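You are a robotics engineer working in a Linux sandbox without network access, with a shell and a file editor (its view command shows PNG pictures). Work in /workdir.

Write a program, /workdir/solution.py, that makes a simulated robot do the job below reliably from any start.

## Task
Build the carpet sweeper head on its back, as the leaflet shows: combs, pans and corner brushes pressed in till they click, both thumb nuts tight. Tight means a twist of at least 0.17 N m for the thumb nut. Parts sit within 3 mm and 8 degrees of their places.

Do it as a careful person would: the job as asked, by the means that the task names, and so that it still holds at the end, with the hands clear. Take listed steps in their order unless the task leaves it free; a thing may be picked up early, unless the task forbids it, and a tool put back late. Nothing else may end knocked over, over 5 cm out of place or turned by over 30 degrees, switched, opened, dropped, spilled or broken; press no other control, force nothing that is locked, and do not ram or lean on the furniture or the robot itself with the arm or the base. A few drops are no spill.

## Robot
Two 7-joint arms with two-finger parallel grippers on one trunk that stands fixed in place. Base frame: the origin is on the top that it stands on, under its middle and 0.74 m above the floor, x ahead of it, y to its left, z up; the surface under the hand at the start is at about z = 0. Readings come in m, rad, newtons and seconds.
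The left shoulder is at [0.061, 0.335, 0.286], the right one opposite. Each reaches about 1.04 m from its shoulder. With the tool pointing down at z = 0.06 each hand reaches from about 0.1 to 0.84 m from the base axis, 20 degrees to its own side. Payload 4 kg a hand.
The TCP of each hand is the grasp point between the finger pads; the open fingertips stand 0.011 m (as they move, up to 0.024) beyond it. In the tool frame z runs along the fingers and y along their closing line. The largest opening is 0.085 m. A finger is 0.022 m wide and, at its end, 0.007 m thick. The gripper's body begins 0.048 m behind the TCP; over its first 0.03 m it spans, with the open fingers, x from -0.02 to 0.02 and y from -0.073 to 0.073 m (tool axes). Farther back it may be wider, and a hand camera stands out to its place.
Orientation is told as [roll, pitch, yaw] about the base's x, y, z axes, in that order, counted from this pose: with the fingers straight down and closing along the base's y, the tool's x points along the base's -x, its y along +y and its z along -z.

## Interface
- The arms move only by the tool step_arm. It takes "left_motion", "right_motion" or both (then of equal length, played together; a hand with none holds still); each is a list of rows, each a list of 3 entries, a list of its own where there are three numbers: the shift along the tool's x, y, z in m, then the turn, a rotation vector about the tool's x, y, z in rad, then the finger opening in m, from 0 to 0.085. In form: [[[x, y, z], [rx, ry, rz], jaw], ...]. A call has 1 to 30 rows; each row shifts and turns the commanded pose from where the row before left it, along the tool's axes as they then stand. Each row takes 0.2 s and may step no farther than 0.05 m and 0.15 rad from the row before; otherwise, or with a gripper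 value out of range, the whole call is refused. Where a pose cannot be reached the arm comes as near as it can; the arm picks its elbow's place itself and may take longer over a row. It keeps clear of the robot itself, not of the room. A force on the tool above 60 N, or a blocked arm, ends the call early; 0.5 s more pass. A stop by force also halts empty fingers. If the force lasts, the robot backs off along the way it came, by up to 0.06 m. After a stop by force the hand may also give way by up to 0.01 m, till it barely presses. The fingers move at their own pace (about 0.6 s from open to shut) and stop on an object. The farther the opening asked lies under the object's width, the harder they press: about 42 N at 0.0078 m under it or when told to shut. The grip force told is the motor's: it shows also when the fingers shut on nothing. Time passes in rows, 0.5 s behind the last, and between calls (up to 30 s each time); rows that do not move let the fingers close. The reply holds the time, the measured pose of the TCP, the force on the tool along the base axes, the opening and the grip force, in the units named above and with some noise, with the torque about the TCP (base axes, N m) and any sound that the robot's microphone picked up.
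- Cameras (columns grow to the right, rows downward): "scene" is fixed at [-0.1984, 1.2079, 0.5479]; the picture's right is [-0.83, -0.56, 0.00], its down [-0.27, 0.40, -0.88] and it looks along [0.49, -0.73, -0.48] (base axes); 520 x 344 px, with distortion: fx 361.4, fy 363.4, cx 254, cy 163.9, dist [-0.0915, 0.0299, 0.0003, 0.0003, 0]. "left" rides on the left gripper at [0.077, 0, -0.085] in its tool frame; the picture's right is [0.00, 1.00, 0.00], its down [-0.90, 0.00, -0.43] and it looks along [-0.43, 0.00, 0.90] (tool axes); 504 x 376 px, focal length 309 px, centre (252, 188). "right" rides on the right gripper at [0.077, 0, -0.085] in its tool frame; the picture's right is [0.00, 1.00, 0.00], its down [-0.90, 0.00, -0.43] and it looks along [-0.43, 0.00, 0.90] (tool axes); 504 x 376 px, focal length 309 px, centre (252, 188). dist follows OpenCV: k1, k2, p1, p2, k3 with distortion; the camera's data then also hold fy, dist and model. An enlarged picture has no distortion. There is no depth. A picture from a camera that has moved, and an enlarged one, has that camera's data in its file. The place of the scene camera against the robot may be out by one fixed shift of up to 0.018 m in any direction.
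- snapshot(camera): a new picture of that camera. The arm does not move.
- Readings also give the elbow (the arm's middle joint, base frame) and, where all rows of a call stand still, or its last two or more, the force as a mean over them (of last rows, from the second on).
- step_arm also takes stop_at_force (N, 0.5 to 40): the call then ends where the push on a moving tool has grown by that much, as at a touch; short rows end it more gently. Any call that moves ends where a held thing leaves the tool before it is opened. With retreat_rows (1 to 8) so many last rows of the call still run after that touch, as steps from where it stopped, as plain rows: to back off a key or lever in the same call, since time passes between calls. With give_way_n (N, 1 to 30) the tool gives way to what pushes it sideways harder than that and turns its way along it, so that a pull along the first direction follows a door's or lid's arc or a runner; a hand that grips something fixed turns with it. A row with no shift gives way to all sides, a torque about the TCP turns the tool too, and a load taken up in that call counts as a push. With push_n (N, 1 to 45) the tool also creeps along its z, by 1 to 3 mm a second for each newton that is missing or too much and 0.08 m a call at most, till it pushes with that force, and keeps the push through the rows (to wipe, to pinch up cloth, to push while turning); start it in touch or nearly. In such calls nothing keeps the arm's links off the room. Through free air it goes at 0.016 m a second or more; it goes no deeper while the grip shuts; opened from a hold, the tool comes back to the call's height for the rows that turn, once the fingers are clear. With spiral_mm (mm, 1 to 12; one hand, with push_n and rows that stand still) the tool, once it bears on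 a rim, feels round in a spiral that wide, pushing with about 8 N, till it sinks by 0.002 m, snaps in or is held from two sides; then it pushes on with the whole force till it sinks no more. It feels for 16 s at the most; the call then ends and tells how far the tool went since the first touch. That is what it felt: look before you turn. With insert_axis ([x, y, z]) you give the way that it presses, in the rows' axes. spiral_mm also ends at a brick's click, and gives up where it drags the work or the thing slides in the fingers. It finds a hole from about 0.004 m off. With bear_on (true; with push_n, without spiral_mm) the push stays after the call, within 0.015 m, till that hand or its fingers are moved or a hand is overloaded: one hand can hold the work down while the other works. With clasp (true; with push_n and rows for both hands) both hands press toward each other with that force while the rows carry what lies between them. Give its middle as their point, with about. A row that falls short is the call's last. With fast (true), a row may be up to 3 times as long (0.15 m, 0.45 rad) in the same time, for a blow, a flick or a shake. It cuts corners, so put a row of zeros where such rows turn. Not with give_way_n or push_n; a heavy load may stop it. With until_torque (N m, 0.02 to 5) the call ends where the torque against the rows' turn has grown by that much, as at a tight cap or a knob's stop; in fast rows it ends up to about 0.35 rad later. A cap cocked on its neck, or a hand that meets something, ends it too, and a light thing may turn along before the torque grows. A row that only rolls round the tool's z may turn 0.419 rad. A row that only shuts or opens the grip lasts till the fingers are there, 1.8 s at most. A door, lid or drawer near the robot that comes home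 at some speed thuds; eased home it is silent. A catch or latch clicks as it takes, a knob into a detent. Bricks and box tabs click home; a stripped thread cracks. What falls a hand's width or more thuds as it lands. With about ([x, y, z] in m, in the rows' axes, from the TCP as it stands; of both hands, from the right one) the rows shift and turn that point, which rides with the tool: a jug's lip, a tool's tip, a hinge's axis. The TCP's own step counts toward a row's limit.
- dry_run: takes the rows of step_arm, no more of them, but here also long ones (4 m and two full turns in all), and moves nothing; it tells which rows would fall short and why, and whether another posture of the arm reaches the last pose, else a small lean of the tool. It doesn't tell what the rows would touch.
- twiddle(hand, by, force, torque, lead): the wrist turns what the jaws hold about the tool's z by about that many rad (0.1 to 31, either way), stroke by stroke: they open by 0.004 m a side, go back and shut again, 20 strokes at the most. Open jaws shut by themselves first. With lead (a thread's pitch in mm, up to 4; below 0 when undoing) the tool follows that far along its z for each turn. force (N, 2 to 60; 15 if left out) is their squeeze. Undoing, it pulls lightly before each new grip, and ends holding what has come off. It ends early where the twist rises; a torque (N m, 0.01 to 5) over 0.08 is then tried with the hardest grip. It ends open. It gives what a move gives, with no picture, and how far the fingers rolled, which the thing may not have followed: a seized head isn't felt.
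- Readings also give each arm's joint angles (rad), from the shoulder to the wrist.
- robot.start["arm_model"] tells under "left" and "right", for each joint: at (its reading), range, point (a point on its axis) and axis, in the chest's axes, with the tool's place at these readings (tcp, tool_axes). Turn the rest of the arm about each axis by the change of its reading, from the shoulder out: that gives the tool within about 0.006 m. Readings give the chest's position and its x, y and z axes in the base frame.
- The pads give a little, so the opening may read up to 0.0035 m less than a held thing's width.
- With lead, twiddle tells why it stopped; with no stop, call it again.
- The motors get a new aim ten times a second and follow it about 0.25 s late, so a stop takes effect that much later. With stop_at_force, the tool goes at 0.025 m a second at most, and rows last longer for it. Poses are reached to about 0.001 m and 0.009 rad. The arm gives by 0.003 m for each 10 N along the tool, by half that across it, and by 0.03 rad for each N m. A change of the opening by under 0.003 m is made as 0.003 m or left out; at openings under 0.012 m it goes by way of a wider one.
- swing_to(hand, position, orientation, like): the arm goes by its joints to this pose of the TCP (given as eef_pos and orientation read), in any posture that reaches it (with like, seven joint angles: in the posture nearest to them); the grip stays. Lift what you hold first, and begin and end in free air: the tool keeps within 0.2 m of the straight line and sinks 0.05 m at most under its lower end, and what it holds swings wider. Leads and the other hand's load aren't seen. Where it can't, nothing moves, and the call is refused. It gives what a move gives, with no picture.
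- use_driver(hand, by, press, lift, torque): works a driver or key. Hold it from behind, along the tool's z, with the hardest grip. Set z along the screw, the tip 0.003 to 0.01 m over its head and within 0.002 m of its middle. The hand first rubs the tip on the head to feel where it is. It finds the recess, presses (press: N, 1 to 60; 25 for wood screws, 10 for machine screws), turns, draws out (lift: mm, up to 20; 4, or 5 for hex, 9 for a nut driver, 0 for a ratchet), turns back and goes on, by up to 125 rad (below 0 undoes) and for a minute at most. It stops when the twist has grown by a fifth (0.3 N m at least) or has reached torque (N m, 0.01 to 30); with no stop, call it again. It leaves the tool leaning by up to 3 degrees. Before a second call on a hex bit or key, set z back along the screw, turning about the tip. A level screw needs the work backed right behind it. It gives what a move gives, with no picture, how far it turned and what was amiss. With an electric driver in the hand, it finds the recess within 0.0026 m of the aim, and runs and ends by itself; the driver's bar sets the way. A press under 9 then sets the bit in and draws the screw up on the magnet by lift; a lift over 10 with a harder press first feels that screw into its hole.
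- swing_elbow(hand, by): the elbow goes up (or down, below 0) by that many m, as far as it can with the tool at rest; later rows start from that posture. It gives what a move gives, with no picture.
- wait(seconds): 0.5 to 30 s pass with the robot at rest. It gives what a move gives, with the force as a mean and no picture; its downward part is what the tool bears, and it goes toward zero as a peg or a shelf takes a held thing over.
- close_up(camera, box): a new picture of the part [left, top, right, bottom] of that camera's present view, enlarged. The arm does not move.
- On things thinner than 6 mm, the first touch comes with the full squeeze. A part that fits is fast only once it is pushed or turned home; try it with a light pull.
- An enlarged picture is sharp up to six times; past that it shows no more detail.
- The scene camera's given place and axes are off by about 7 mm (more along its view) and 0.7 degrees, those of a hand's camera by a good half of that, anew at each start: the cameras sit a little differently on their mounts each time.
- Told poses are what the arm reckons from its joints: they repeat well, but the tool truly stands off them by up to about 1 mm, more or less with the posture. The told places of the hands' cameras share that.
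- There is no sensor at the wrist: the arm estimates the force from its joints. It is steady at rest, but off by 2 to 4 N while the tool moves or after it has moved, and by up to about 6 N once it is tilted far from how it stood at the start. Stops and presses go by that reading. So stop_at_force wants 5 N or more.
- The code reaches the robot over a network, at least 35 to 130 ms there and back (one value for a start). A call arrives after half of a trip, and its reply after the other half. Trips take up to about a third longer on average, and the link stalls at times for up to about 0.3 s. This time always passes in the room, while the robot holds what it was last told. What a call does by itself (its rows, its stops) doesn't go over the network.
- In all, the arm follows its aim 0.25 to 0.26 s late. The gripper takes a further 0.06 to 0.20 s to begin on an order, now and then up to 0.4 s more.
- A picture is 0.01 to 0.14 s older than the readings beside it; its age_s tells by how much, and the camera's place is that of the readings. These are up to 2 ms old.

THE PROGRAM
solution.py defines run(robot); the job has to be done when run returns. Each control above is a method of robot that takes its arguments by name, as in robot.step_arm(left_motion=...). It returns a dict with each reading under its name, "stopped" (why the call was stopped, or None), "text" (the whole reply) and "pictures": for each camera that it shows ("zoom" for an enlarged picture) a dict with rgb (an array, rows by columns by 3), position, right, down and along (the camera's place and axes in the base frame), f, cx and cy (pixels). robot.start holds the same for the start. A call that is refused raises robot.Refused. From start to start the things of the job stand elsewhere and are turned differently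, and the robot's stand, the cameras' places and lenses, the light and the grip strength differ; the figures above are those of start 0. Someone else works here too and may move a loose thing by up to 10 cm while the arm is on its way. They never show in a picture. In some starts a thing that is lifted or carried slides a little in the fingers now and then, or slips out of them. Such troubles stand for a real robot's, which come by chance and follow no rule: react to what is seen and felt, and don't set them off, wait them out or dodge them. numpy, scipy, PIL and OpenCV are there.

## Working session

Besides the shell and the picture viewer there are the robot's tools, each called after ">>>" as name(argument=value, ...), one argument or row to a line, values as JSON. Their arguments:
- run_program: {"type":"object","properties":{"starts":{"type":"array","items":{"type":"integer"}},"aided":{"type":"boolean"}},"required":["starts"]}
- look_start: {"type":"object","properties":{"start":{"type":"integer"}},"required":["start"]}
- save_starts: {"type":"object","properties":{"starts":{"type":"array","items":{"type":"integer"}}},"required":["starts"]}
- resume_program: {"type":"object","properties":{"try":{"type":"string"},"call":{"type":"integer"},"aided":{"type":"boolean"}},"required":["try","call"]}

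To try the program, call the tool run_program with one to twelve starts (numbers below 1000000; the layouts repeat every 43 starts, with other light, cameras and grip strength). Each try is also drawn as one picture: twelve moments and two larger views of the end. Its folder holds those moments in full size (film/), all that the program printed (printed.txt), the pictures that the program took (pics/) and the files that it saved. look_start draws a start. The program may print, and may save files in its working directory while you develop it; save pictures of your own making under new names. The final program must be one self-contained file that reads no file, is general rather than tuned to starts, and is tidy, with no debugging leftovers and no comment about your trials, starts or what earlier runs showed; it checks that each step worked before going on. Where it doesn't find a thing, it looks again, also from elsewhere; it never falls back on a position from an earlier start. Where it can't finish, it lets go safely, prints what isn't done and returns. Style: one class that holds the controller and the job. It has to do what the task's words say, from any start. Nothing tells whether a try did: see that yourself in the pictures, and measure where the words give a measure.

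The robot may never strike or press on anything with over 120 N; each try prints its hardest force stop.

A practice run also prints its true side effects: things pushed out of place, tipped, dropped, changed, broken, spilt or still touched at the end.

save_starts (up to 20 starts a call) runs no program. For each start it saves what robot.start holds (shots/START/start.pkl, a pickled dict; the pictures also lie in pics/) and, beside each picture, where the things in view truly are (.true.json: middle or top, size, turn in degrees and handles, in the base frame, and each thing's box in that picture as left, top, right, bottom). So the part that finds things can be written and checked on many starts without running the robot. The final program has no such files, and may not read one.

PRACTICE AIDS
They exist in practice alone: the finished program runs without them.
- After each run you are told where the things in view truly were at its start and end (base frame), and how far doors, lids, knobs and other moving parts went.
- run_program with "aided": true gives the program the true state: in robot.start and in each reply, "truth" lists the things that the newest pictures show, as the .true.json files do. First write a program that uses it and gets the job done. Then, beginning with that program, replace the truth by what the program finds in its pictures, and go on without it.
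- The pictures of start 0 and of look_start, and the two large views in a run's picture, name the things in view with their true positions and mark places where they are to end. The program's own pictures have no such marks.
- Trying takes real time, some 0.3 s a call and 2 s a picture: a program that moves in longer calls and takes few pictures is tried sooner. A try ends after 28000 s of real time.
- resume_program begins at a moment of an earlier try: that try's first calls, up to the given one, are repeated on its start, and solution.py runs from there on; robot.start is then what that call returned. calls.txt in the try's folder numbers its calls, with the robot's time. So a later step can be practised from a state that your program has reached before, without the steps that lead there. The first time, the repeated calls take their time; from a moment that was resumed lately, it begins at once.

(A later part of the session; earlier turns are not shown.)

```bash
cd /workdir; cat src/5_planning.py
```

```text
# ---------------------------------------------------------------- reach

SHOULDER = {hand: np.array([0.06, 0.33 * SIDE[hand], 0.286]) for hand in HANDS}
UPPER_ARM, FOREARM, WRIST = 0.4208, 0.3143, 0.3095
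NEAREST, FARTHEST = 0.249, 0.727
CARRY_HEIGHT = 0.082


def excess(value, easy, limit):
    """0 up to the easy value, 1 at the limit and infinite beyond it."""
    share = np.maximum((value - easy) / (limit - easy), 0)
    return np.where(share > 1, np.inf, share ** 2)


def strain(hand, tools):
    """How awkward each of these tool poses is for the arm with its elbow up; infinite out of reach."""
    x, y, z, position = np.moveaxis(tools[..., :3, :], -1, 0)
    wrist = position - WRIST * z - SHOULDER[hand]
    span, out = norm(wrist, axis=-1), norm(wrist[..., :2], axis=-1)
    pitch = np.arctan2(out, wrist[..., 2]) + np.arccos(
        np.clip((span ** 2 + FOREARM ** 2 - UPPER_ARM ** 2) / (2 * span * FOREARM), -1, 1))
    forearm = np.concatenate([wrist[..., :2] * (np.sin(pitch) / out)[..., None], np.cos(pitch)[..., None]], -1)
    bend = np.arccos(np.clip((forearm * z).sum(-1), -1, 1))
    twist = np.arctan2((forearm * y).sum(-1), (forearm * x).sum(-1))
    return (excess(span, 0.68, FARTHEST) + excess(span, 0.29, NEAREST) + excess(bend, 1.7, 1.98) + excess(bend, 0.5, 0.25)
            + 2 * excess(np.abs(twist), 1.4, 2.85) + excess(np.abs(np.arctan2(wrist[..., 1], wrist[..., 0])), 1.9, 2.5)
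            + 2 * excess(np.arccos(np.clip(-z[..., 2], -1, 1)), 0, 1.3))


def to_polar(hand, tool):
    """The wrist's radius, bearing and height about the shoulder, and the tool's lean and twist against that bearing."""
    wrist = apply(tool, (0, 0, -WRIST)) - SHOULDER[hand]
    bearing = np.arctan2(wrist[1], wrist[0])
    turned = spin(z=-bearing) @ tool @ DOWN
    quaternion = Rotation.from_matrix(turned[:3, :3]).as_quat()
    twist = wrap(2 * np.arctan2(quaternion[2], quaternion[3]))
    return np.array([norm(wrist[:2]), bearing, wrist[2], *turn_of(turned @ spin(z=-twist))[:2], twist])


def from_polar(hand, polar):
    radius, bearing, height, lean_x, lean_y, twist = polar
    return (pose(SHOULDER[hand], (0, 0, bearing)) @ pose((radius, 0, height), (lean_x, lean_y, 0)) @ spin(z=twist)
            @ DOWN @ shift(z=WRIST))


def in_span(polar, margin):
    """The polar pose with its radius brought within the arm's span."""
    least, most = (np.sqrt(max(span ** 2 - polar[2] ** 2, 0.04)) for span in (NEAREST + margin, FARTHEST - margin))
    return np.r_[np.clip(polar[0], least, most), polar[1:]]


def reachable(hand, tool, margin=0.004):
    return from_polar(hand, in_span(to_polar(hand, tool), margin))


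def eye_over(hand, point, height):
    """The tool pose from which the hand's camera looks straight down on a point, or as near as the arm gets."""
    way = point[:2] - SHOULDER[hand][:2]
    camera = pose((*point[:2], height), (0, 0, np.arctan2(way[1], way[0]))) @ DOWN @ spin(z=PI / 2)
    return reachable(hand, camera @ inv(NOMINAL_MOUNT), 0.02)


# ---------------------------------------------------------------- clearance

MARGINS = {"leaflet": 0.004, "robot": 0.006, "housing": 0.0, "rack": 0.0, "cradle": 0.0}


def clearance(points, things, table=True):
    """The distance from each point to the nearest thing, less that thing's margin, up to 0.05 m."""
    nearest = np.full(len(points), 0.05)
    for thing in things:
        shape, local = BULKS[thing.kind], apply(inv(thing.frame), points)
        close = ((local > shape.low - 0.05) & (local < shape.high + 0.05)).all(1)
        if close.any():
            away = distance(shape, local[close]) - MARGINS.get(thing.kind, 0.0005)
            nearest[close] = np.minimum(nearest[close], away)
    return np.minimum(nearest, points[:, 2]) if table else nearest


def crowding(tool, width, slack, things):
    """How cramped the hand is as it comes in along its fingers and grips; infinite where it would touch."""
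    cost = 0.0
    for opening, back in ((width, 0), (width + 2 * slack, 0), (width + 2 * slack, 0.03)):
        hand, at = gripper(round(opening / MM)), tool @ shift(z=-back)
        for points, easy, limit in ((hand.fingers, 0.002, 0.0005), (hand.links, 0.02, 0.004), (hand.body, 0.045, 0.008)):
            cost += excess(clearance(apply(at, points), things).min(), easy, limit) / 3
            if cost == np.inf:
                return cost
    return cost


# ---------------------------------------------------------------- grasps

ACROSS, LENGTHWISE = np.eye(4), spin(z=PI / 2)


def grips(kind, points, turns, width, depths, leans, slack, cost=0.0):
    """Ways to hold a part: at a point, leaning about the closing line, the fingertips' low corner a depth below it."""
    found, hand = [], gripper(round(width) + 3)
    for point, turn, depth, lean in product(points, turns, depths, [0] + [s * lean for lean in leans for s in BOTH]):
        corner = -np.sign(lean) * 0.011
        tool = (pose(np.multiply(point, MM)) @ turn @ DOWN @ shift(corner * max(0, 1 - abs(lean) / 0.8), 0, depth * MM)
                @ spin(y=lean) @ shift(-corner, 0, -fingertip(width * MM)))
        if distance(BULKS[kind], apply(tool, np.r_[hand.fingers, hand.links])).min() > 0.0005:
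            found.append(Record(tool=tool, width=width * MM, slack=slack * MM,
                                cost=cost + 0.01 * norm(point[:2]) + 0.5 * (1 - depth / depths[0])))
    return found


SIDEWAYS = [spin(x=s * PI / 2) @ spin(z=turn) for s in BOTH for turn in (0, PI)]
LEANS = (0.15, 0.3, 0.45, 0.6)
GRIPS = {
    "comb": grips("comb", [(x, 0, 28) for x in (0, -25, 25)], [ACROSS], 3, [14], LEANS, 4)
    + grips("comb", [(x, 0, 2) for x in (83.5, 81)], SIDEWAYS, 4, [4.5, 3], LEANS, 4),
    "pan": grips("pan", [(0, 0, 30)], [LENGTHWISE], 6, [12, 5], LEANS, 4)
    + grips("pan", [(0, 0, 20)], [ACROSS], 37, [8], LEANS, 4, cost=0.5),
    "wheel": grips("wheel", [(0, 0, 16)], [LENGTHWISE], 12.5, [8, 4.5, 2], [], 3),
    "roller": grips("roller", [(0, 0, 0)], [ACROSS], 17.2, [4], LEANS, 2)
    + grips("roller", [(s * 40, 0, 0) for s in BOTH], [ACROSS], 41, [6], LEANS, 3, cost=1),
    "guard": grips("guard", [(0, y, 4) for y in (0, -48, 48)], [LENGTHWISE], 29, [2.6], LEANS, 3),
    "nut": grips("nut", [(0, 0, 5.5)], [ACROSS], 24, [3.8], LEANS, 3),
    "housing": grips("housing", [(x, s * 96.4, 38) for x in (0, -50, 50) for s in BOTH], [ACROSS], 3.2, [8], LEANS, 4)
    + grips("housing", [(135, s * 80, 38) for s in BOTH], [ACROSS, spin(z=PI)], 29.7, [8], LEANS, 3, cost=2),
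    "brush": grips("brush", [(0, 0, 6)], [ACROSS], 27.8, [4.2], LEANS, 3),
}
HALF_TURNS = np.array([np.eye(4), spin(z=PI)])
ROLLS = np.array([turn @ spin(x=roll) for turn in HALF_TURNS for roll in PI / 18 * np.arange(36)])
TURNS = np.array([spin(z=turn) for turn in PI / 12 * np.arange(24)])
SYMMETRIES = {"comb": HALF_TURNS, "pan": HALF_TURNS, "guard": HALF_TURNS, "wheel": ROLLS, "roller": ROLLS,
              "nut": TURNS, "brush": TURNS, "housing": HALF_TURNS}
SEATING = dict(GRIPS, nut=GRIPS["nut"][:1])


def holds(hand, kind, frame, grip):
    """The equivalent poses of a part at that place, with the strain of holding it so there and above it."""
    frames = frame @ SYMMETRIES[kind]
    tools = frames @ grip.tool
    return frames, strain(hand, tools) + strain(hand, shift(z=0.05) @ tools)


def best_hold(hand, kind, frame, grip, things):
    """The cheapest clear way to hold a part at that place: its cost and the part's equivalent pose."""
    frames, costs = holds(hand, kind, frame, grip)
    best = np.inf, None
    for k in np.argsort(costs):
        if costs[k] >= best[0]:
            break
        cost = costs[k] + crowding(frames[k] @ grip.tool, grip.width, grip.slack, things)
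        best = (cost, frames[k]) if cost < best[0] else best
    return best


def best_grip(kind, places, things, hands=HANDS, ways=None):
    """The cheapest hand and grip that suit a part at all of these places, or None."""
    options = [(grip.cost + sum(holds(hand, kind, place, grip)[1].min() for place in places), hand, grip)
               for hand in hands for grip in ways or GRIPS[kind]]
    best = Record(cost=np.inf)
    for least, hand, grip in sorted(options, key=lambda option: option[0]):
        if least >= best.cost:
            break
        found = [best_hold(hand, kind, place, grip, things) for place in places]
        cost = grip.cost + sum(cost for cost, _ in found)
        if cost < best.cost:
            best = Record(cost=cost, hand=hand, grip=grip, frames=[frame for _, frame in found])
    return best if best.cost < np.inf else None


def find_meeting(giver, given, kind, grip, things):
    """Tool poses in the air at which both hands hold a part, the giver by its present grip; or None."""
    taker, best = OTHER[giver], None
    frames = np.tile(np.eye(4), (12000, 1, 1))
    frames[:, :3, :3] = Rotation.random(len(frames), 0).as_matrix()
    frames[:, :3, 3] = np.random.default_rng(0).uniform((0.24, -0.08, 0.17), (0.42, 0.08, 0.24), (len(frames), 3))
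    giving = frames @ given.tool
    shape, open_hand = gripper(round(given.width / MM) + 10), gripper(round(grip.width / MM) + 10)
    mine = cKDTree(apply(given.tool, np.vstack([shape.fingers, shape.links, shape.body])))
    for symmetry in SYMMETRIES[kind]:
        if mine.query(apply(symmetry @ grip.tool, np.vstack([open_hand.fingers, open_hand.links, open_hand.body])))[0].min() < 0.02:
            continue
        taking = frames @ symmetry @ grip.tool
        apart = SIDE[giver] * ((giving - taking) @ (0, 0, -WRIST, 1))[:, 1]
        costs = (strain(giver, giving) + strain(taker, taking) + excess(apart, 0.42, 0.25)
                 + strain(giver, giving @ shift(z=-0.1)) + strain(taker, taking @ shift(z=-0.11)))
        for k in np.argsort(costs)[:5]:
            cost = costs[k] + crowding(giving[k], given.width, 0.04, things) + crowding(taking[k], grip.width, 0.04, things)
            if cost < (best.cost if best else np.inf):
                best = Record(cost=cost, giver=giving[k], taker=taking[k])
    return best


def find_relay(hand, kind, grip, seat, things, views):
    """A bare spot amid the kit where the hand can stand its part upright, and from where some hand can seat it."""
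    random = np.random.default_rng(len(things))
    kit = np.array([thing.frame[:2, 3] for thing in things if thing.kind in SHAPES])
    trials = np.c_[random.choice(kit, 2500) + random.uniform(-0.2, 0.2, (2500, 2)), random.uniform(0, PI, 2500)]
    trials = trials[(trials[:, 0] > 0.08) & (trials[:, 0] < 0.62) & (np.abs(trials[:, 1] - seat[1, 3]) < 0.5)]
    body = apply(resting(kind), SKINS[kind][::1 + len(SKINS[kind]) // 30])
    room = clearance(placed(trials, body).reshape(-1, 3), things, table=False).reshape(len(trials), -1).min(1)
    trials, room = trials[room > 0.012], room[room > 0.012]
    ground = placed(trials, np.r_[body * (1, 1, 0), probes(kind, 0)[1]])
    bare = np.max([coverage([view], "bare", ground) for view in views], axis=0)
    frames = np.array([pose((x, y, 0), (0, 0, yaw)) @ resting(kind) for x, y, yaw in trials])[:, None]
    takers = [taker for taker in HANDS if best_grip(kind, [seat], things, [taker], SEATING[kind])]
    costs = (excess(room, 0.045, 0.012) + excess(bare, 1, 0.9) + norm(trials[:, :2] - seat[:2, 3], axis=1)
             + holds(hand, kind, frames, grip)[1].min(1)
             + np.min([holds(taker, kind, frames, GRIPS[kind][0])[1].min(1) for taker in takers] + [room + np.inf], 0))
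    for k in np.argsort(costs)[:15]:
        cost, frame = best_hold(hand, kind, frames[k, 0], grip, things)
        if cost + costs[k] < np.inf and best_grip(kind, [frame, seat], things, takers, SEATING[kind]):
            return frame
    return None


# ---------------------------------------------------------------- the job

def seats(kind, xs, ys, z):
    return [Record(kind=kind, place=shift(x * MM, y * MM, z * MM)) for x in xs for y in ys]


LEAFLET = (seats("comb", [0], [-47, 47], 4), seats("pan", [0], [-75.7, 75.7], 4),
           seats("wheel", [-100.2, 100.2], [-52, 52], 40), seats("roller", [0], [-22.5, 22.5], 40),
           seats("guard", [-100.2, 100.2], [0], 44), seats("nut", [-100.2, 100.2], [0], 52),
           seats("brush", [-135, 135], [-80, 80], 44))
STOCK = {"cradle": 1, "pan": 2, "comb": 2, "rack": 1, "guard": 2, "nut": 2, "brush": 4}
PRESSED = ("comb", "pan", "brush")
ENTRIES = {"comb": (0.041, 0.006), "pan": (0.041, 0.006), "wheel": (0.027, 0.007), "roller": (0.023, 0.007),
           "guard": (0.019,), "nut": (0.008,), "brush": (0.010,)}
OPEN = 0.085
GIVE = np.array([0.00015, 0.00015, 0.0004])
IN_HAND = (0.002, 0.0003, 0.002, 0.004, 0.03, 0.004)
DETOURS = sorted(product((0, 0.04, 0.1, 0.2, 0.3), (0, 0.05, 0.1, 0.17, 0.25, -0.06)), key=lambda way: 2 * way[0] + abs(way[1]))
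```

```bash
cd /workdir; cat src/6_builder.py
```

```text
class Trouble(Exception):
    """A step went wrong and may be tried again."""


class SweeperBuilder:
    """Drives both arms, keeps track of the things on the table, and does the job."""

    def __init__(self, robot):
        self.robot, self.state = robot, robot.start
        self.jaw = dict.fromkeys(HANDS, OPEN)
        self.mount = dict.fromkeys(HANDS, NOMINAL_MOUNT)
        self.held = dict.fromkeys(HANDS)
        self.things = [Record(kind="robot", frame=np.eye(4), base=None)]
        self.housing, self.overview, self.sounds = None, [], ""

    # ------------------------------------------------------------ moving

    def tool(self, hand):
        turn = Rotation.from_euler("xyz", self.state[f"{hand}_orientation"]).as_rotvec()
        return pose(self.state[f"{hand}_eef_pos"], turn) @ READING_ZERO

    def call(self, control, **arguments):
        self.state = getattr(self.robot, control)(**arguments)
        self.sounds += str(self.state.get("heard", ""))
        return self.state["stopped"]

    def rows(self, hand, poses, pace=1.0):
        """Rows that lead the tool from where it stands through these poses."""
        rows, last = [], self.tool(hand)
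        for goal in poses:
            step = inv(last) @ goal
            way, turn = step[:3, 3], turn_of(step)
            count = int(max(norm(way) / 0.049, norm(turn) / 0.147) / pace) + 1
            rows += [[(way @ pose(turn=turn * k / count)[:3, :3] / count).tolist(), (turn / count).tolist(), self.jaw[hand]]
                     for k in range(count)]
            last = goal
        return rows

    def move(self, hand, *poses, pace=1.0, rest=0, **options):
        """Go through the poses in straight lines, then rest some rows. Gives the reason if the move was stopped."""
        rows = self.rows(hand, poses, pace) + [[[0, 0, 0], [0, 0, 0], self.jaw[hand]]] * rest
        for k in range(0, len(rows), 30):
            if self.call("step_arm", **{f"{hand}_motion": rows[k:k + 30]}, **options):
                return self.state["stopped"]
        return None

    def go(self, hand, *poses, **options):
        """A move through free air."""
        if self.move(hand, *poses, **options):
            raise Trouble(f"the {hand} hand was stopped on its way")

    def settle(self, hand, goal, within=0.0005):
        """Correct the small rest of a move until the tool reads as standing at the goal."""
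        for gain in (1, 0.7, 0.7, 0.5, 0.5, 0.5):
            miss = inv(self.tool(hand)) @ goal
            if max(norm(miss[:2, 3]), abs(miss[2, 3]) / 3, 0.08 * norm(turn_of(miss))) < within:
                return
            self.go(hand, self.tool(hand) @ pose(gain * miss[:3, 3], gain * turn_of(miss)), rest=1)
        if norm((inv(goal) @ self.tool(hand))[:3, 3]) > 0.003:
            raise Trouble(f"the {hand} hand fell short")

    def force(self, hand):
        return np.array(self.state.get(f"{hand}_mean force", self.state[f"{hand}_ft_force"]))

    def bear(self, hand, push, unloaded):
        """Shift the arm's aim so that it bears straight down with that force; unloaded is its reading in the air."""
        self.move(hand, pose((self.force(hand) - unloaded - (0, 0, push)) * GIVE) @ self.tool(hand), rest=3)

    def feel(self, hand, goal, force=8):
        """Move gently towards the goal. Tells whether the hand met something."""
        return self.move(hand, goal, pace=0.1, stop_at_force=force) is not None

    def set_jaw(self, hand, opening):
        self.jaw[hand] = float(np.clip(opening, 0, OPEN))
        self.move(hand, rest=2)

    def swept(self, hand):
        """Points on the hand and on what it holds, in the tool's frame."""
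        held = self.held[hand]
        shape = gripper(round((held.width if held else self.jaw[hand]) / MM))
        return np.vstack([shape.fingers[::7], shape.links[::3], shape.body]
                         + ([apply(held.tool_part, SKINS[held.kind][::5])] if held else []))

    def aloft(self, hand, tool):
        """That tool pose, raised until the hand and its load are at carrying height."""
        return reachable(hand, shift(z=max(0, CARRY_HEIGHT - apply(tool, self.swept(hand))[:, 2].min())) @ tool)

    def travel(self, hand, goal):
        """Go to a pose at carrying height or over it, on an arc about the shoulder that clears the things."""
        start = self.aloft(hand, self.tool(hand))
        a, b, points = to_polar(hand, start), to_polar(hand, goal), self.swept(hand)
        ends = min(clearance(apply(tool, points), self.things).min() for tool in (start, goal))
        count = int(max(norm((b - a) * (1, max(a[0], b[0]), 1, 0, 0, 0)) / 0.042, norm((b - a)[3:]) / 0.12)) + 1
        for rise, inward in DETOURS:
            path, steps = [start], np.linspace(0, 1, count + 1 + int(50 * max(rise, abs(inward))))
            for t in steps[1:-1]:
                polar, bulge = a + t * (b - a), min(1, 4 * t, 4 - 4 * t)
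                polar[2] += bulge * (rise + max(a[2], b[2]) - polar[2])
                polar[0] -= bulge * inward
                path.append(self.aloft(hand, from_polar(hand, in_span(polar, 0.025 * bulge))))
            if (all(clearance(apply(tool, points), self.things).min() > min(0.015, ends - 0.002) for tool in path)
                    and self.in_reach(hand, path + [goal])):
                return self.go(hand, *path, goal, rest=1)
        raise Trouble(f"the {hand} hand has no clear way")

    def in_reach(self, hand, path):
        some = path[:-1:1 + len(path) // 20] + path[-1:]
        reply = self.robot.dry_run(**{f"{hand}_motion": self.rows(hand, some, pace=20)})
        return "fall short" not in reply["text"]

    def lookout(self, hand, bearing, radius=0.43):
        spot = SHOULDER[hand] + radius * np.array([np.cos(bearing), SIDE[hand] * np.sin(bearing), 0])
        return eye_over(hand, spot, 0.53)

    def park(self, hand):
        """Take a hand out of the other's way, high on its own side."""
        if gap(self.tool(hand), self.lookout(hand, 1.25)) > 0.03:
            self.jaw[hand] = OPEN
            self.travel(hand, self.lookout(hand, 1.25))

    def unfold(self):
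        """Bring both arms from any posture to their lookouts, elbows up."""
        for hand in HANDS:
            self.go(hand, shift(z=max(0, 0.38 - self.tool(hand)[2, 3])) @ shift(x=-0.03) @ self.tool(hand))
        for hand in sorted(HANDS, key=lambda hand: -SIDE[hand] * self.tool(hand)[1, 3]):
            goal = self.lookout(hand, 1.25)
            orientation = Rotation.from_matrix((goal @ inv(READING_ZERO))[:3, :3]).as_euler("xyz")
            self.call("swing_to", hand=hand, position=goal[:3, 3].tolist(), orientation=orientation.tolist(),
                      like=[-SIDE[hand] * 1.25, 0.1, 0, 1.6, 0, 1.0, 0])

    # ------------------------------------------------------------ seeing

    def look(self, hand):
        picture = self.robot.snapshot(camera=hand)["pictures"][hand]
        return make_view(picture, self.tool(hand), self.mount[hand], self.state[f"{hand}_opening"])

    def sweep(self, hand, radius):
        """Pictures of the table all round an arm."""
        views = []
        for bearing in (1.25, 0.42, -0.42, -1.25):
            self.travel(hand, self.lookout(hand, bearing, radius))
            views.append(self.look(hand))
        self.park(hand)
        return views

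    def calibrate(self, hand, views):
        """Find how the camera sits on the hand from where the open fingers show in its pictures."""
        fingers = Record(**vars(views[0]))
        fingers.image, fingers.camera = np.mean([view.image for view in views], axis=0), NOMINAL_MOUNT
        error, _ = align(OPEN_PADS, np.eye(4), fingers, [0.004] * 3 + [0.007] * 3, about=NOMINAL_MOUNT, blockers=[])
        self.mount[hand] = inv(error) @ NOMINAL_MOUNT
        for view in views:
            view.camera = view.tool @ self.mount[hand]

    def survey(self):
        """Find the whole kit."""
        for hand in HANDS:
            views = self.sweep(hand, 0.43)
            self.calibrate(hand, views)
            self.overview += views
        self.housing = self.add(sightings("housing", self.overview, [0], self.things)[0])
        self.add(Record(kind="leaflet", frame=find_leaflet(self.overview, self.housing.frame)[0]))
        for kind, count in STOCK.items():
            found = sightings(kind, self.overview, TILTS[kind] if kind == "comb" else [0], self.things,
                              self.housing.frame, 0.5 if count == 1 else 0.75)
            if kind == "rack":
                found.sort(key=lambda rack: -rack.quality - min(
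                    likeness(*wheel, self.overview) for wheel in contents(kind, rack.frame)))
            for thing in found[:count]:
                self.add(thing)
                for part, frame in contents(kind, thing.frame):
                    self.add(Record(kind=part, frame=frame), thing)

    def add(self, thing, base=None):
        thing.base = base
        self.things.append(thing)
        return thing

    def remove(self, thing):
        self.things = self.others(thing)

    def others(self, thing):
        return [other for other in self.things if other is not thing]

    def riders(self, thing):
        return [other for other in self.things if other.base is thing]

    def relocate(self, thing, frame):
        for rider in self.riders(thing):
            rider.frame = frame @ inv(thing.frame) @ rider.frame
        thing.frame = frame

    def blockers(self, hand, view, things):
        held = self.held[hand]
        return [view.hand] + bulks(things) + ([(BULKS[held.kind], view.tool @ held.tool_part)] if held else [])

    def track(self, hand, view, thing):
        """Measure anew a thing that stands on the table. Tells whether it is still there."""
        nearby = [other for other in self.others(thing) if gap(other.frame, thing.frame) < 0.25]
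        blockers = self.blockers(hand, view, nearby)
        frame, quality = measure(thing.kind, thing.frame, view, 1.0, blockers)
        if quality > 0.4:
            self.relocate(thing, frame)
        return quality > 0.4

    def find_again(self, hand, thing):
        """Look for a thing from further off, around where it last was."""
        self.travel(hand, eye_over(hand, thing.frame[:3, 3], 0.45))
        found = sightings(thing.kind, [self.look(hand)], TILTS.get(thing.kind, [0]),
                          [other for other in self.others(thing) if other.base is not thing], thing.frame, 0.2)
        if found:
            self.relocate(thing, found[0].frame)
        raise Trouble(f"the {thing.kind} was not in its place")

    def check_hold(self, hand, view):
        """Measure where the held part lies between the fingers."""
        held = self.held[hand]
        frame, share = align(SHAPES[held.kind], view.tool @ held.tool_part, view, IN_HAND, about=view.tool)
        held.tool_part = inv(view.tool) @ frame

    # ------------------------------------------------------------ handling parts

    def plan(self, part, seat):
        """How to take a part: so that it can go straight to its seat, or else in the easiest way."""
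        kind, others, place = part.kind, self.others(part), self.housing.frame @ seat.place
        plans = [best_grip(kind, [part.frame, place], others, HANDS, SEATING[kind])]
        for hand in HANDS if plans[0] is None else ():
            plans.append(best_grip(kind, [part.frame], others, [hand]))
            if plans[-1]:
                plans[-1].cost += 10 if best_grip(kind, [place], others, [OTHER[hand]], SEATING[kind]) else 15
        return min(filter(None, plans), key=lambda plan: plan.cost, default=None)

    def pick_up(self, part, plan):
        hand, grip = plan.hand, plan.grip
        self.park(OTHER[hand])
        self.jaw[hand] = OPEN
        part_tool = inv(part.frame) @ plan.frames[0] @ grip.tool
        self.travel(hand, reachable(hand, part.frame @ part_tool @ shift(z=-0.115)))
        view = self.look(hand)
        if not self.track(hand, view, part.base or part):
            self.find_again(hand, part.base or part)
        if part.base:
            spread = (0.0015, 0.0005, 0.0005, 0.001, 0.005, 0.01)
            part.frame = align(SHAPES[part.kind], part.frame, view, spread, about=part.frame,
                               blockers=[view.hand] + bulks(self.others(part)))[0]
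        self.grasp(hand, part, grip, part.frame @ part_tool)
        self.go(hand, shift(z=0.03) @ self.tool(hand), pace=0.2)

    def grasp(self, hand, part, grip, tool):
        self.jaw[hand] = max(0.013, grip.width + 2 * grip.slack)
        self.go(hand, tool @ shift(z=-0.04), rest=1)
        self.settle(hand, tool @ shift(z=-0.04), 0.0008)
        if self.feel(hand, tool):
            raise Trouble(f"the fingers met something at the {part.kind}")
        self.settle(hand, tool, 0.0005)
        nominal, actual = inv(tool) @ part.frame, inv(self.tool(hand)) @ part.frame
        self.set_jaw(hand, 0)
        slide = actual @ inv(nominal)
        self.remove(part)
        self.held[hand] = Record(kind=part.kind, width=grip.width, slack=grip.slack,
                                 tool_part=pose(slide[:3, 3] * (1, 0, 1), turn_of(slide) * (0, 1, 0)) @ nominal)

    def present_grip(self, hand):
        held = self.held[hand]
        return Record(tool=inv(held.tool_part), width=held.width, slack=held.slack)

    def let_go(self, hand, base=None):
        """Open the fingers a little and draw them back. Gives the part as it now rests."""
        held = self.held[hand]
        part = Record(kind=held.kind, frame=self.tool(hand) @ held.tool_part)
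        self.set_jaw(hand, max(0.012, held.width + 2 * held.slack))
        self.held[hand] = None
        self.go(hand, self.tool(hand) @ shift(z=-0.045), pace=0.25)
        return self.add(part, base)

    def deliver(self, hand, seat):
        """Take the held part to its seat or, if this hand can't, a stage nearer. Tells whether it is seated."""
        kind, place, grip = seat.kind, self.housing.frame @ seat.place, self.present_grip(hand)
        cost, frame = best_hold(hand, kind, place, grip, self.things)
        if cost < np.inf and (kind != "nut" or abs(grip.tool[2, 2]) > 0.995):
            return self.insert(hand, seat, inv(self.housing.frame) @ frame)
        spot = find_relay(hand, kind, grip, place, self.things, self.overview)
        if spot is not None:
            self.set_down(hand, spot)
            return False
        self.hand_over(hand, place)
        return self.deliver(OTHER[hand], seat)

    def set_down(self, hand, frame):
        goal = frame @ inv(self.held[hand].tool_part)
        self.travel(hand, self.aloft(hand, goal))
        self.go(hand, shift(z=0.025) @ goal, pace=0.3, rest=1)
        self.settle(hand, shift(z=0.025) @ goal, 0.001)
        self.move(hand, rest=3)
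        unloaded = self.force(hand)
        self.feel(hand, shift(z=-0.004) @ goal)
        self.bear(hand, 1, unloaded)
        self.let_go(hand)

    def hand_over(self, giver, place):
        """Pass the held part to the other hand in the air, for a grip that can seat it or stand it upright."""
        taker, held = OTHER[giver], self.held[giver]
        ranked = sorted(GRIPS[held.kind], key=lambda grip: grip.cost + min(
            best_hold(taker, held.kind, place, grip, self.things)[0], 10 + 3 * grip.tool[2, 2] + 3))
        for grip in ranked[:12]:
            meeting = find_meeting(giver, self.present_grip(giver), held.kind, grip, self.things)
            if meeting:
                break
        else:
            raise Trouble(f"the {held.kind} can't be passed to the other hand")
        self.travel(giver, meeting.giver)
        self.jaw[taker] = OPEN
        self.travel(taker, meeting.taker @ shift(z=-0.11))
        view = self.look(taker)
        expected = self.tool(giver) @ held.tool_part
        blockers = [view.hand, (gripper(round(held.width / MM)).shape, self.tool(giver))]
        frame, share = align(SHAPES[held.kind], expected, view, (0.003, 0.002, 0.003, 0.01, 0.04, 0.01),
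                             about=self.tool(giver), blockers=blockers)
        part = self.add(Record(kind=held.kind, frame=frame))
        self.grasp(taker, part, grip, frame @ inv(meeting.giver @ held.tool_part) @ meeting.taker)
        self.remove(self.let_go(giver))
        self.go(giver, reachable(giver, self.tool(giver) @ shift(z=-0.06)))
        self.park(giver)

    def insert(self, hand, seat, place):
        """Put the held part into its place in the housing."""
        held, entry = self.held[hand], ENTRIES[seat.kind]

        def goal(height=0.0):
            return self.housing.frame @ shift(z=height) @ place @ inv(held.tool_part)

        self.travel(hand, self.aloft(hand, goal(entry[0] + 0.005)))
        for height in entry:
            if height == entry[0]:
                view = self.look(hand)
                self.check_hold(hand, view)
                if not self.track(hand, view, self.housing):
                    self.find_again(hand, self.housing)
                self.go(hand, goal(height + 0.003), pace=0.3, rest=1)
                self.settle(hand, goal(height + 0.003))
                view = self.look(hand)
                self.check_hold(hand, view)
                self.track(hand, view, self.housing)
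            elif self.feel(hand, goal(height + 0.003)):
                raise Trouble("blocked")
            self.settle(hand, goal(height + 0.003))
        self.move(hand, rest=3)
        unloaded, self.sounds = self.force(hand), ""
        self.feel(hand, goal(-0.006))
        self.note("contact", hand, goal())
        if seat.kind in PRESSED:
            for push in (10, 16, 22, 28, 34, 40, 46, 50):
                if "snap" in self.sounds:
                    break
                self.bear(hand, push, unloaded)
                self.note(f"press {push}", hand, goal())
        self.bear(hand, 2, unloaded)
        if seat.kind == "nut":
            for _ in range(4):
                self.call("twiddle", hand=hand, by=31, force=15, torque=0.25, lead=1.0)
                self.note("twiddle", hand, goal())
                if "twist" in self.state["text"]:
                    break
        part = self.let_go(hand, self.housing)
        part.frame = self.housing.frame @ seat.place
        self.jaw[hand] = OPEN
        self.go(hand, reachable(hand, self.tool(hand) @ shift(z=-0.06)), rest=1)
        view = self.look(hand)
        self.track(hand, view, self.housing)
        self.seated(hand, view, part)
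        return True

    def seated(self, hand, view, part):
        blockers = [view.hand] + bulks(self.others(part))
        frame, share = align(SHAPES[part.kind], part.frame, view, (0.001, 0.001, 0.002, 0.02, 0.02, 0.01), about=part.frame,
                             blockers=blockers)
        return share

    def note(self, what, hand, goal):
        print("  ", what, np.round((self.tool(hand) - goal)[:3, 3] / MM, 1))

    # ------------------------------------------------------------ the job

    def loose(self, kind):
        return [thing for thing in self.things if thing.kind == kind and thing.base is not self.housing]

    def install(self, open_seats):
        """Seat one more part of a step. Gives the seat that was filled, if any."""
        parts = self.loose(open_seats[0].kind)
        plans = [[self.plan(part, seat) for seat in open_seats] for part in parts]
        costs = np.array([[plan.cost if plan else 99 for plan in row] for row in plans])
        i, j = min(zip(*linear_sum_assignment(costs)), key=lambda pair: costs[pair])
        self.pick_up(parts[i], plans[i][j])
        return open_seats[j] if self.deliver(plans[i][j].hand, open_seats[j]) else None

    def run(self):
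        self.unfold()
        self.survey()
        for step in LEAFLET:
            open_seats = list(step)
            while open_seats:
                filled = self.install(open_seats)
                open_seats = [seat for seat in open_seats if seat is not filled]


def run(robot):
    SweeperBuilder(robot).run()
```

```bash
cd /workdir; cat dev/hook.py dev/build.py dev/lib.py dev/show.py dev/ed.py; cat runs/010_start1/log.txt | tail -80
```

```text
# ================= dev hook
import sys as _sys, pickle as _pk, time as _tm, traceback as _tb, io as _io
_log = open('log.txt', 'w'); _out = _sys.stdout; _print = print; _N = [0, 0]; _B = [None]
np.set_printoptions(precision=2, suppress=True, linewidth=220)
def _l(*a): _print(*a, file=_log, flush=True)
def print(*a, **k): _l('#', *a)
def _who():
    f = _sys._getframe(2); n = []
    while f and f.f_code.co_name not in ('run', '_run'): n.append(f.f_code.co_name); f = f.f_back
    return '/'.join([x for x in n[::-1] if x not in ('call', 'move', 'go', 'install', 'deliver', '<genexpr>')][-3:])
class _Robot:
    def __init__(s, r): s._r = r; s.start = r.start; s.Refused = r.Refused
    def __getattr__(s, name):
        def f(**k):
            t0 = _tm.time(); r = getattr(s._r, name)(**k); _N[0] += 1
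            if 'time' in r and 'left_eef_pos' in r:
                h = k.get('hand') or ('left' if 'left_motion' in k else 'right')
                extra = [x for x in r['text'].split('\n') if not x.startswith(('left', 'right', 'chest', 'time', 'truth')) and x]
                known = ('eef_pos', 'orientation', 'ft_force', 'mean force', 'torque', 'opening', 'grip_force', 'joint angles', 'elbow', "z of")
                extra += [x for x in r['text'].split('\n') if x.startswith(('left', 'right')) and not x.split(':')[0].endswith(known)]
                _l(f"c{_N[0]} t{r['time']:.0f} {h[0]} {_who()} n{len(k.get(h + '_motion', []))}", np.round(np.array(r[h + '_eef_pos']) * 1e3, 1), 'F', r.get(h + '_mean force', r[h + '_ft_force']),
                   f"o{r[h + '_opening'] * 1e3:.1f} g{r[h + '_grip_force']:.0f}", ' | '.join(extra)[:330])
            elif name == 'dry_run' and 'fall short' in r['text']: _l(f'c{_N[0]} dry', _who(), r['text'][:260])
            s.truth = r.get('truth')
            return r
        return f
_mv = make_view
def make_view(picture, *a):
    v = _mv(picture, *a); v.rgb = picture['rgb']; _N[1] += 1; v.id = _N[1]; v.fits = []; b = _B[0]; _flush()
    v.meta = dict(who=_who(), call=_N[0], args=a, f=picture['f'], cx=picture['cx'], cy=picture['cy'], truth=getattr(b.robot, 'truth', None),
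                  things=[(t.kind, t.frame.copy()) for t in b.things], held={h: x and dict(vars(x)) for h, x in b.held.items()})
    _B[1:] = [v]; _l(f'c{_N[0]} view {v.id}', v.meta['who']); return v
def _flush():
    for v in _B[1:]:
        cv2.imwrite(f'v{v.id:03}.png', v.rgb[:, :, ::-1]); _pk.dump((v.meta, v.fits), open(f'v{v.id:03}.pkl', 'wb'))
_al = align
def align(shape, frame, view, spread, about=None, blockers=None, mask=None):
    f, q = _al(shape, frame, view, spread, about, blockers, mask); w = _who()
    if 'fit_blob' not in w and 'sightings' not in w:
        kind = ([k for k, s in SHAPES.items() if s is shape] + ['?'])[0]; A = pose(frame[:3, 3]) if about is None else about; d = inv(A) @ f @ inv(frame) @ A
        _l(f"   fit {kind}{'' if mask is None else ' mask'} q{q:.2f}", np.round(d[:3, 3] * 1e3, 1), np.round(np.degrees(turn_of(d)), 1))
        if mask is None and kind != '?': view.fits.append((kind, f, q, edge_model(shape, f, view, f, [view.hand] if blockers is None else blockers, False)[0].astype(np.float32)))
    return f, q
def run(robot):
    b = _B[0] = SweeperBuilder(_Robot(robot)); t0 = _tm.time()
    try:
        if '_dev' in globals(): _dev(b)
        else: b.run()
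    except Exception: _l(_tb.format_exc()); _print(_tb.format_exc()[-400:])
    _flush(); _l('END', round(_tm.time() - t0), 'cpu', round(_tm.process_time()))
    _print(''.join([x for x in open('log.txt') if x.startswith('#') and not x.startswith('#   ')][-8:])[-700:], 'real', round(_tm.time() - t0))
import glob,sys
s=''.join(open(f).read().rstrip('\n')+'\n\n\n' for f in sorted(glob.glob('/workdir/src/[0-9]*.py'))).rstrip('\n')+'\n'
if 'final' not in sys.argv:
    s+=open('/workdir/dev/hook.py').read()
    for f in sys.argv[1:]: s+='\n'+open(f).read()
compile(s,'solution.py','exec'); open('/workdir/solution.py','w').write(s); print(len(s.splitlines()),'lines')
import glob,pickle,time,sys,os
for _f in sorted(glob.glob('/workdir/src/[0-9]*.py')): exec(compile(open(_f).read(),_f,'exec')) if _f[13]<'6' else None
np.set_printoptions(precision=2,suppress=True,linewidth=200)
def oldview(f,mount=NOMINAL_MOUNT):
    p,tr=pickle.load(open(f,'rb')); T=np.eye(4); T[:3,3],T[:3,:3]=p['tool']
    v=make_view(p,T,mount,0.085); v.truth=tr; v.rgb=p['rgb']; return v
def draw(im,view,shape,T,col=(0,255,255),k=1,blockers=None):
    px=edge_model(shape,T,view,T,[view.hand] if blockers is None else blockers,False)[0]
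    for q in np.round((px+.5)*k-.5).astype(int): im[q[1],q[0]]=col
def canvas(view,k=1): return cv2.resize(np.ascontiguousarray(view.rgb[:,:,::-1]),None,fx=k,fy=k,interpolation=cv2.INTER_CUBIC)
def mont(ims,cols,out='/workdir/v/a.png'):
    ims=list(ims)
    while len(ims)%cols: ims.append(ims[0]*0)
    cv2.imwrite(out,np.vstack([np.hstack(ims[i:i+cols]) for i in range(0,len(ims),cols)]))
def calview(s,h,i):
    v=oldview(f'/workdir/runs/007_start{s}/s_{h}{i}.pkl'); T0=v.tool; v.camera=NOMINAL_MOUNT
    T,q=align(OPEN_PADS,np.eye(4),v,[.004]*3+[.007]*3,about=NOMINAL_MOUNT,blockers=[]); v.camera=T0@inv(T)@NOMINAL_MOUNT; return v
def rundir(s): return sorted(glob.glob(f'/workdir/runs/*_start{s}'))[-1] if '_' not in str(s) else f'/workdir/runs/{s}'
def load(s,i):
    d=rundir(s); m,fits=pickle.load(open(f'{d}/v{i:03}.pkl','rb')); rgb=cv2.imread(f'{d}/v{i:03}.png')[:,:,::-1]
    v=make_view(dict(rgb=rgb,f=m['f'],cx=m['cx'],cy=m['cy']),*m['args']); v.rgb=rgb; v.meta=m; v.fits=fits
    v.things=[Record(kind=k,frame=f) for k,f in m['things']]; v.held={h:x and Record(**x) for h,x in m['held'].items()}; return v
import sys,pickle,cv2,numpy as np,glob
# show.py run cols scale ids...
d=glob.glob(f'/workdir/runs/*{sys.argv[1]}')[-1] if not sys.argv[1][0].isdigit() or '_' in sys.argv[1] else sorted(glob.glob(f'/workdir/runs/*_start{sys.argv[1]}'))[-1]
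cols=int(sys.argv[2]);k=float(sys.argv[3]);ims=[]
for a in sys.argv[4:]:
  r=a.rstrip('r').split('-')
  for i in range(int(r[0]),int(r[-1])+1):
    im=cv2.resize(cv2.imread(f'{d}/v{i:03}.png'),None,fx=k,fy=k,interpolation=cv2.INTER_CUBIC if k>1 else cv2.INTER_AREA); m,fits=pickle.load(open(f'{d}/v{i:03}.pkl','rb'))
    if not a.endswith('r'):
      for kind,f,q,px in fits:
        for p in np.round((px+.5)*k-.5).astype(int): im[p[1],p[0]]=(255,255,0) if kind in('housing','rack','cradle') else (255,0,255) if kind in('comb','nut') else (0,255,255)
    cv2.putText(im,f"{i} {m['who']} "+' '.join(f'{x[0]}{x[2]:.2f}' for x in fits),(2,10),0,.4,(255,255,255),1); ims.append(im)
while len(ims)%cols: ims.append(ims[0]*0)
cv2.imwrite('/workdir/v/a.png',np.vstack([np.hstack(ims[i:i+cols]) for i in range(0,len(ims),cols)]))
def sub(f,*pairs):
    import glob
    f=glob.glob(f'/workdir/src/{f}_*.py')[0] if isinstance(f,int) else f
    s=open(f).read()
    for a,b in zip(pairs[::2],pairs[1::2]):
        if isinstance(a,tuple):
            i=s.index(a[0]); j=s.index(a[1],i) if a[1] else len(s); s=s[:i]+b+s[j:]
        else:
            assert a in s,a; s=s.replace(a,b)
    open(f,'w').write(s)
c86 t161 l hand_over/grasp n3 [373.8  54.6 258.2] F [-1.1, 1.6, 0.9] o13.2 g0 
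c87 t162 l hand_over/grasp/settle n2 [373.9  53.7 259.2] F [-0.9, 2.3, 0.3] o13.2 g0 
c88 t164 l hand_over/grasp/feel n9 [373.8  23.9 232.6] F [-1.8, 2.8, 1.9] o13.2 g0 
c89 t165 l hand_over/grasp/settle n2 [374.   23.2 233.9] F [-1.6, 3.2, 1.1] o13.2 g0 
c90 t166 l hand_over/grasp/settle n2 [373.7  24.  232.8] F [-2.1, 2.2, 0.7] o13.2 g0 
c91 t167 l hand_over/grasp/settle n2 [374.1  23.2 233. ] F [-2.7, 1.6, 0.7] o13.2 g0 
c92 t168 l hand_over/grasp/settle n2 [374.   23.2 233.9] F [-2.6, 1.7, 0.4] o13.2 g0 
c93 t169 l hand_over/grasp/settle n2 [373.9  23.  232.8] F [-2.2, 1.6, 0.0] o13.2 g0 
c94 t170 l hand_over/grasp/settle n2 [373.5  24.  232.8] F [-1.7, 1.0, 0.6] o13.2 g0 
c95 t171 l hand_over/grasp/set_jaw n2 [373.5  24.  232.9] F [-1.78, 0.65, 0.79] o3.3 g42 
c96 t173 r hand_over/let_go/set_jaw n2 [304.7 -37.2 213.4] F [1.63, 0.66, -3.15] o12.0 g0 
c97 t174 r hand_over/let_go n4 [306.5 -66.7 247. ] F [-0.4, 0.2, -4.1] o12.0 g0 
c98 t175 r hand_over n2 [ 309.2 -104.4  293.9] F [1.7, 2.8, -4.0] o12.0 g0 
c100 t181 r hand_over/park/travel n22 [ 185.4 -706.3  423.1] F [0.1, 1.0, 2.7] o85.2 g0 
c102 t186 l insert/travel n26 [221.1 152.4 122.3] F [-2.2, -0.6, 2.0] o3.3 g42 
c103 view 15 insert/look
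   fit comb q0.98 [-0.3 -0.3 -5.7] [-0.4  0.7  0. ]
   fit housing mask q0.83 [-0.2 -0.1 -0.5] [-0.   0.1 -0.2]
   fit housing q0.95 [ 0.1 -0.1 -0. ] [ 0.  -0.   0.1]
c104 t188 l insert n4 [219.9 155.   83.6] F [-1.1, -0.6, 1.4] o3.3 g42 
c105 t189 l insert/settle n2 [220.3 154.3  83.6] F [-1.5, 0.5, 1.5] o3.3 g42 
c106 view 16 insert/look
   fit comb q0.99 [-0.  -0.1 -0.4] [-0.1 -0.3  0.1]
   fit housing mask q0.94 [-0.4 -0.  -0.2] [-0.  0.  0.]
   fit housing q0.96 [-0.   0.3  0.1] [ 0. -0.  0.]
c107 t190 l insert/settle n2 [220.  155.   83.4] F [-1.5, 0.4, 0.9] o3.3 g42 
c108 t191 l insert/settle n2 [219.6 154.8  83.3] F [-0.7, 1.6, 0.3] o3.3 g42 
c109 t194 l insert/feel n8 [219.6 154.9  48.1] F [-0.8, -1.0, 1.1] o3.3 g42 
c110 t195 l insert n3 [219.5 154.8  48.1] F [-0.83, -1.0, 1.1] o3.3 g42 
c111 t196 l insert/feel n4 [219.6 154.5  42.6] F [-1.5, -0.3, 2.3] o3.3 g42 stopped in row 4 (left hand): the force on the tool changed by as much as was asked; the commanded pose now lies on the row's line, as far along as the tool got
#    contact [-0.1 -0.2  3.4]
c112 t197 l insert/bear n4 [219.8 154.4  42.2] F [-1.5, -0.52, 10.8] o3.3 g42 
#    press 10 [ 0.1 -0.3  3. ]
c113 t199 l insert/bear n4 [219.7 153.9  41. ] F [-1.38, -0.7, 16.81] o3.3 g42 heard: snap
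#    press 16 [ 0.  -0.8  1.8]
c114 t201 l insert/bear n4 [219.4 154.8  41.3] F [-0.69, -0.29, 1.71] o3.3 g42 
c115 t203 l insert/let_go/set_jaw n2 [219.6 154.3  41.7] F [-1.6, -0.01, 1.76] o12.0 g0 
c116 t204 l insert/let_go n4 [219.3 140.9  85.4] F [-1.5, -0.2, 0.1] o12.0 g0 
c117 t206 l insert n3 [218.7 122.8 142. ] F [-1.6, -0.9, -0.2] o85.2 g0 
c118 view 17 insert/look
   fit housing mask q0.90 [-0.4  0.6  0.1] [-0.  -0.   0.1]
   fit housing q0.92 [ 0.2 -1.1 -0. ] [0. 0. 0.]
   fit comb q0.99 [0.1 0.3 0.1] [0.8 0.2 0.2]
c120 t210 l pick_up/travel n14 [357.3 424.2 157.2] F [-0.2, -0.6, 1.5] o85.2 g0 
c121 view 18 pick_up/look
   fit pan mask q0.64 [-0.8  0.5 -0. ] [0.  0.1 0.5]
   fit pan q0.87 [ 2.3 -0.6  0. ] [ 0. -0.  0.]
c122 t211 l pick_up/grasp n3 [348.4 426.1  81.7] F [0.2, -0.4, 1.1] o13.5 g0 
c123 t214 l pick_up/grasp/feel n9 [343.2 427.2  43. ] F [-1.5, 0.3, 0.8] o13.5 g0 
c124 t214 l pick_up/grasp/settle n2 [342.1 426.9  42.8] F [-1.9, 0.3, 1.3] o13.5 g0 
c125 t216 l pick_up/grasp/set_jaw n2 [342.4 426.9  42.8] F [-1.41, 0.33, 1.1] o6.0 g45 
c126 t217 l pick_up n4 [342.9 427.4  72.3] F [-1.1, 0.1, -0.4] o6.0 g45 
c128 t220 l insert/travel n11 [343.1 155.2 126.2] F [1.6, 3.6, 0.1] o6.0 g45 
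c129 view 19 insert/look
   fit pan q0.76 [-1.1  0.  -0.3] [ 0.1 -2.6  0.1]
   fit housing mask q0.97 [0.5 1.3 0.1] [ 0.   0.  -0.1]
   fit housing q0.86 [ 0.1 -0.1  0.2] [0.  0.1 0. ]
c130 t222 l insert n4 [345.3 156.9  91.6] F [0.7, 2.8, -0.3] o6.0 g46 
c131 view 20 insert/look
   fit pan q0.79 [0.  0.1 0. ] [0.  0.1 0. ]
   fit housing mask q0.98 [-0.2 -0.2 -0.2] [-0.  -0.1  0.1]
   fit housing q0.82 [0.1 0.  0.1] [0.  0.1 0. ]
c132 t223 l insert/feel n8 [346.1 156.6  86. ] F [-1.0, 1.8, 2.0] o6.0 g45 stopped in row 3 (left hand): the force on the tool changed by as much as was asked; the commanded pose now lies on the row's line, as far along as the tool got
Traceback (most recent call last):
  File "solution.py", line 1303, in run
    else: b.run()
          ~~~~~^^
  File "solution.py", line 1248, in run
    filled = self.install(open_seats)
  File "solution.py", line 1240, in install
    return open_seats[j] if self.deliver(plans[i][j].hand, open_seats[j]) else None
                            ~~~~~~~~~~~~^^^^^^^^^^^^^^^^^^^^^^^^^^^^^^^^^
  File "solution.py", line 1127, in deliver
    return self.insert(hand, seat, inv(self.housing.frame) @ frame)
           ~~~~~~~~~~~^^^^^^^^^^^^^^^^^^^^^^^^^^^^^^^^^^^^^^^^^^^^^
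  File "solution.py", line 1191, in insert
    raise Trouble("blocked")
<run_path>.Trouble: blocked

END 236 cpu 26
```

```bash
cd /workdir; python3 dev/show.py 1 2 1.8 18 20 18r 20r
```

```text
(no output)
```

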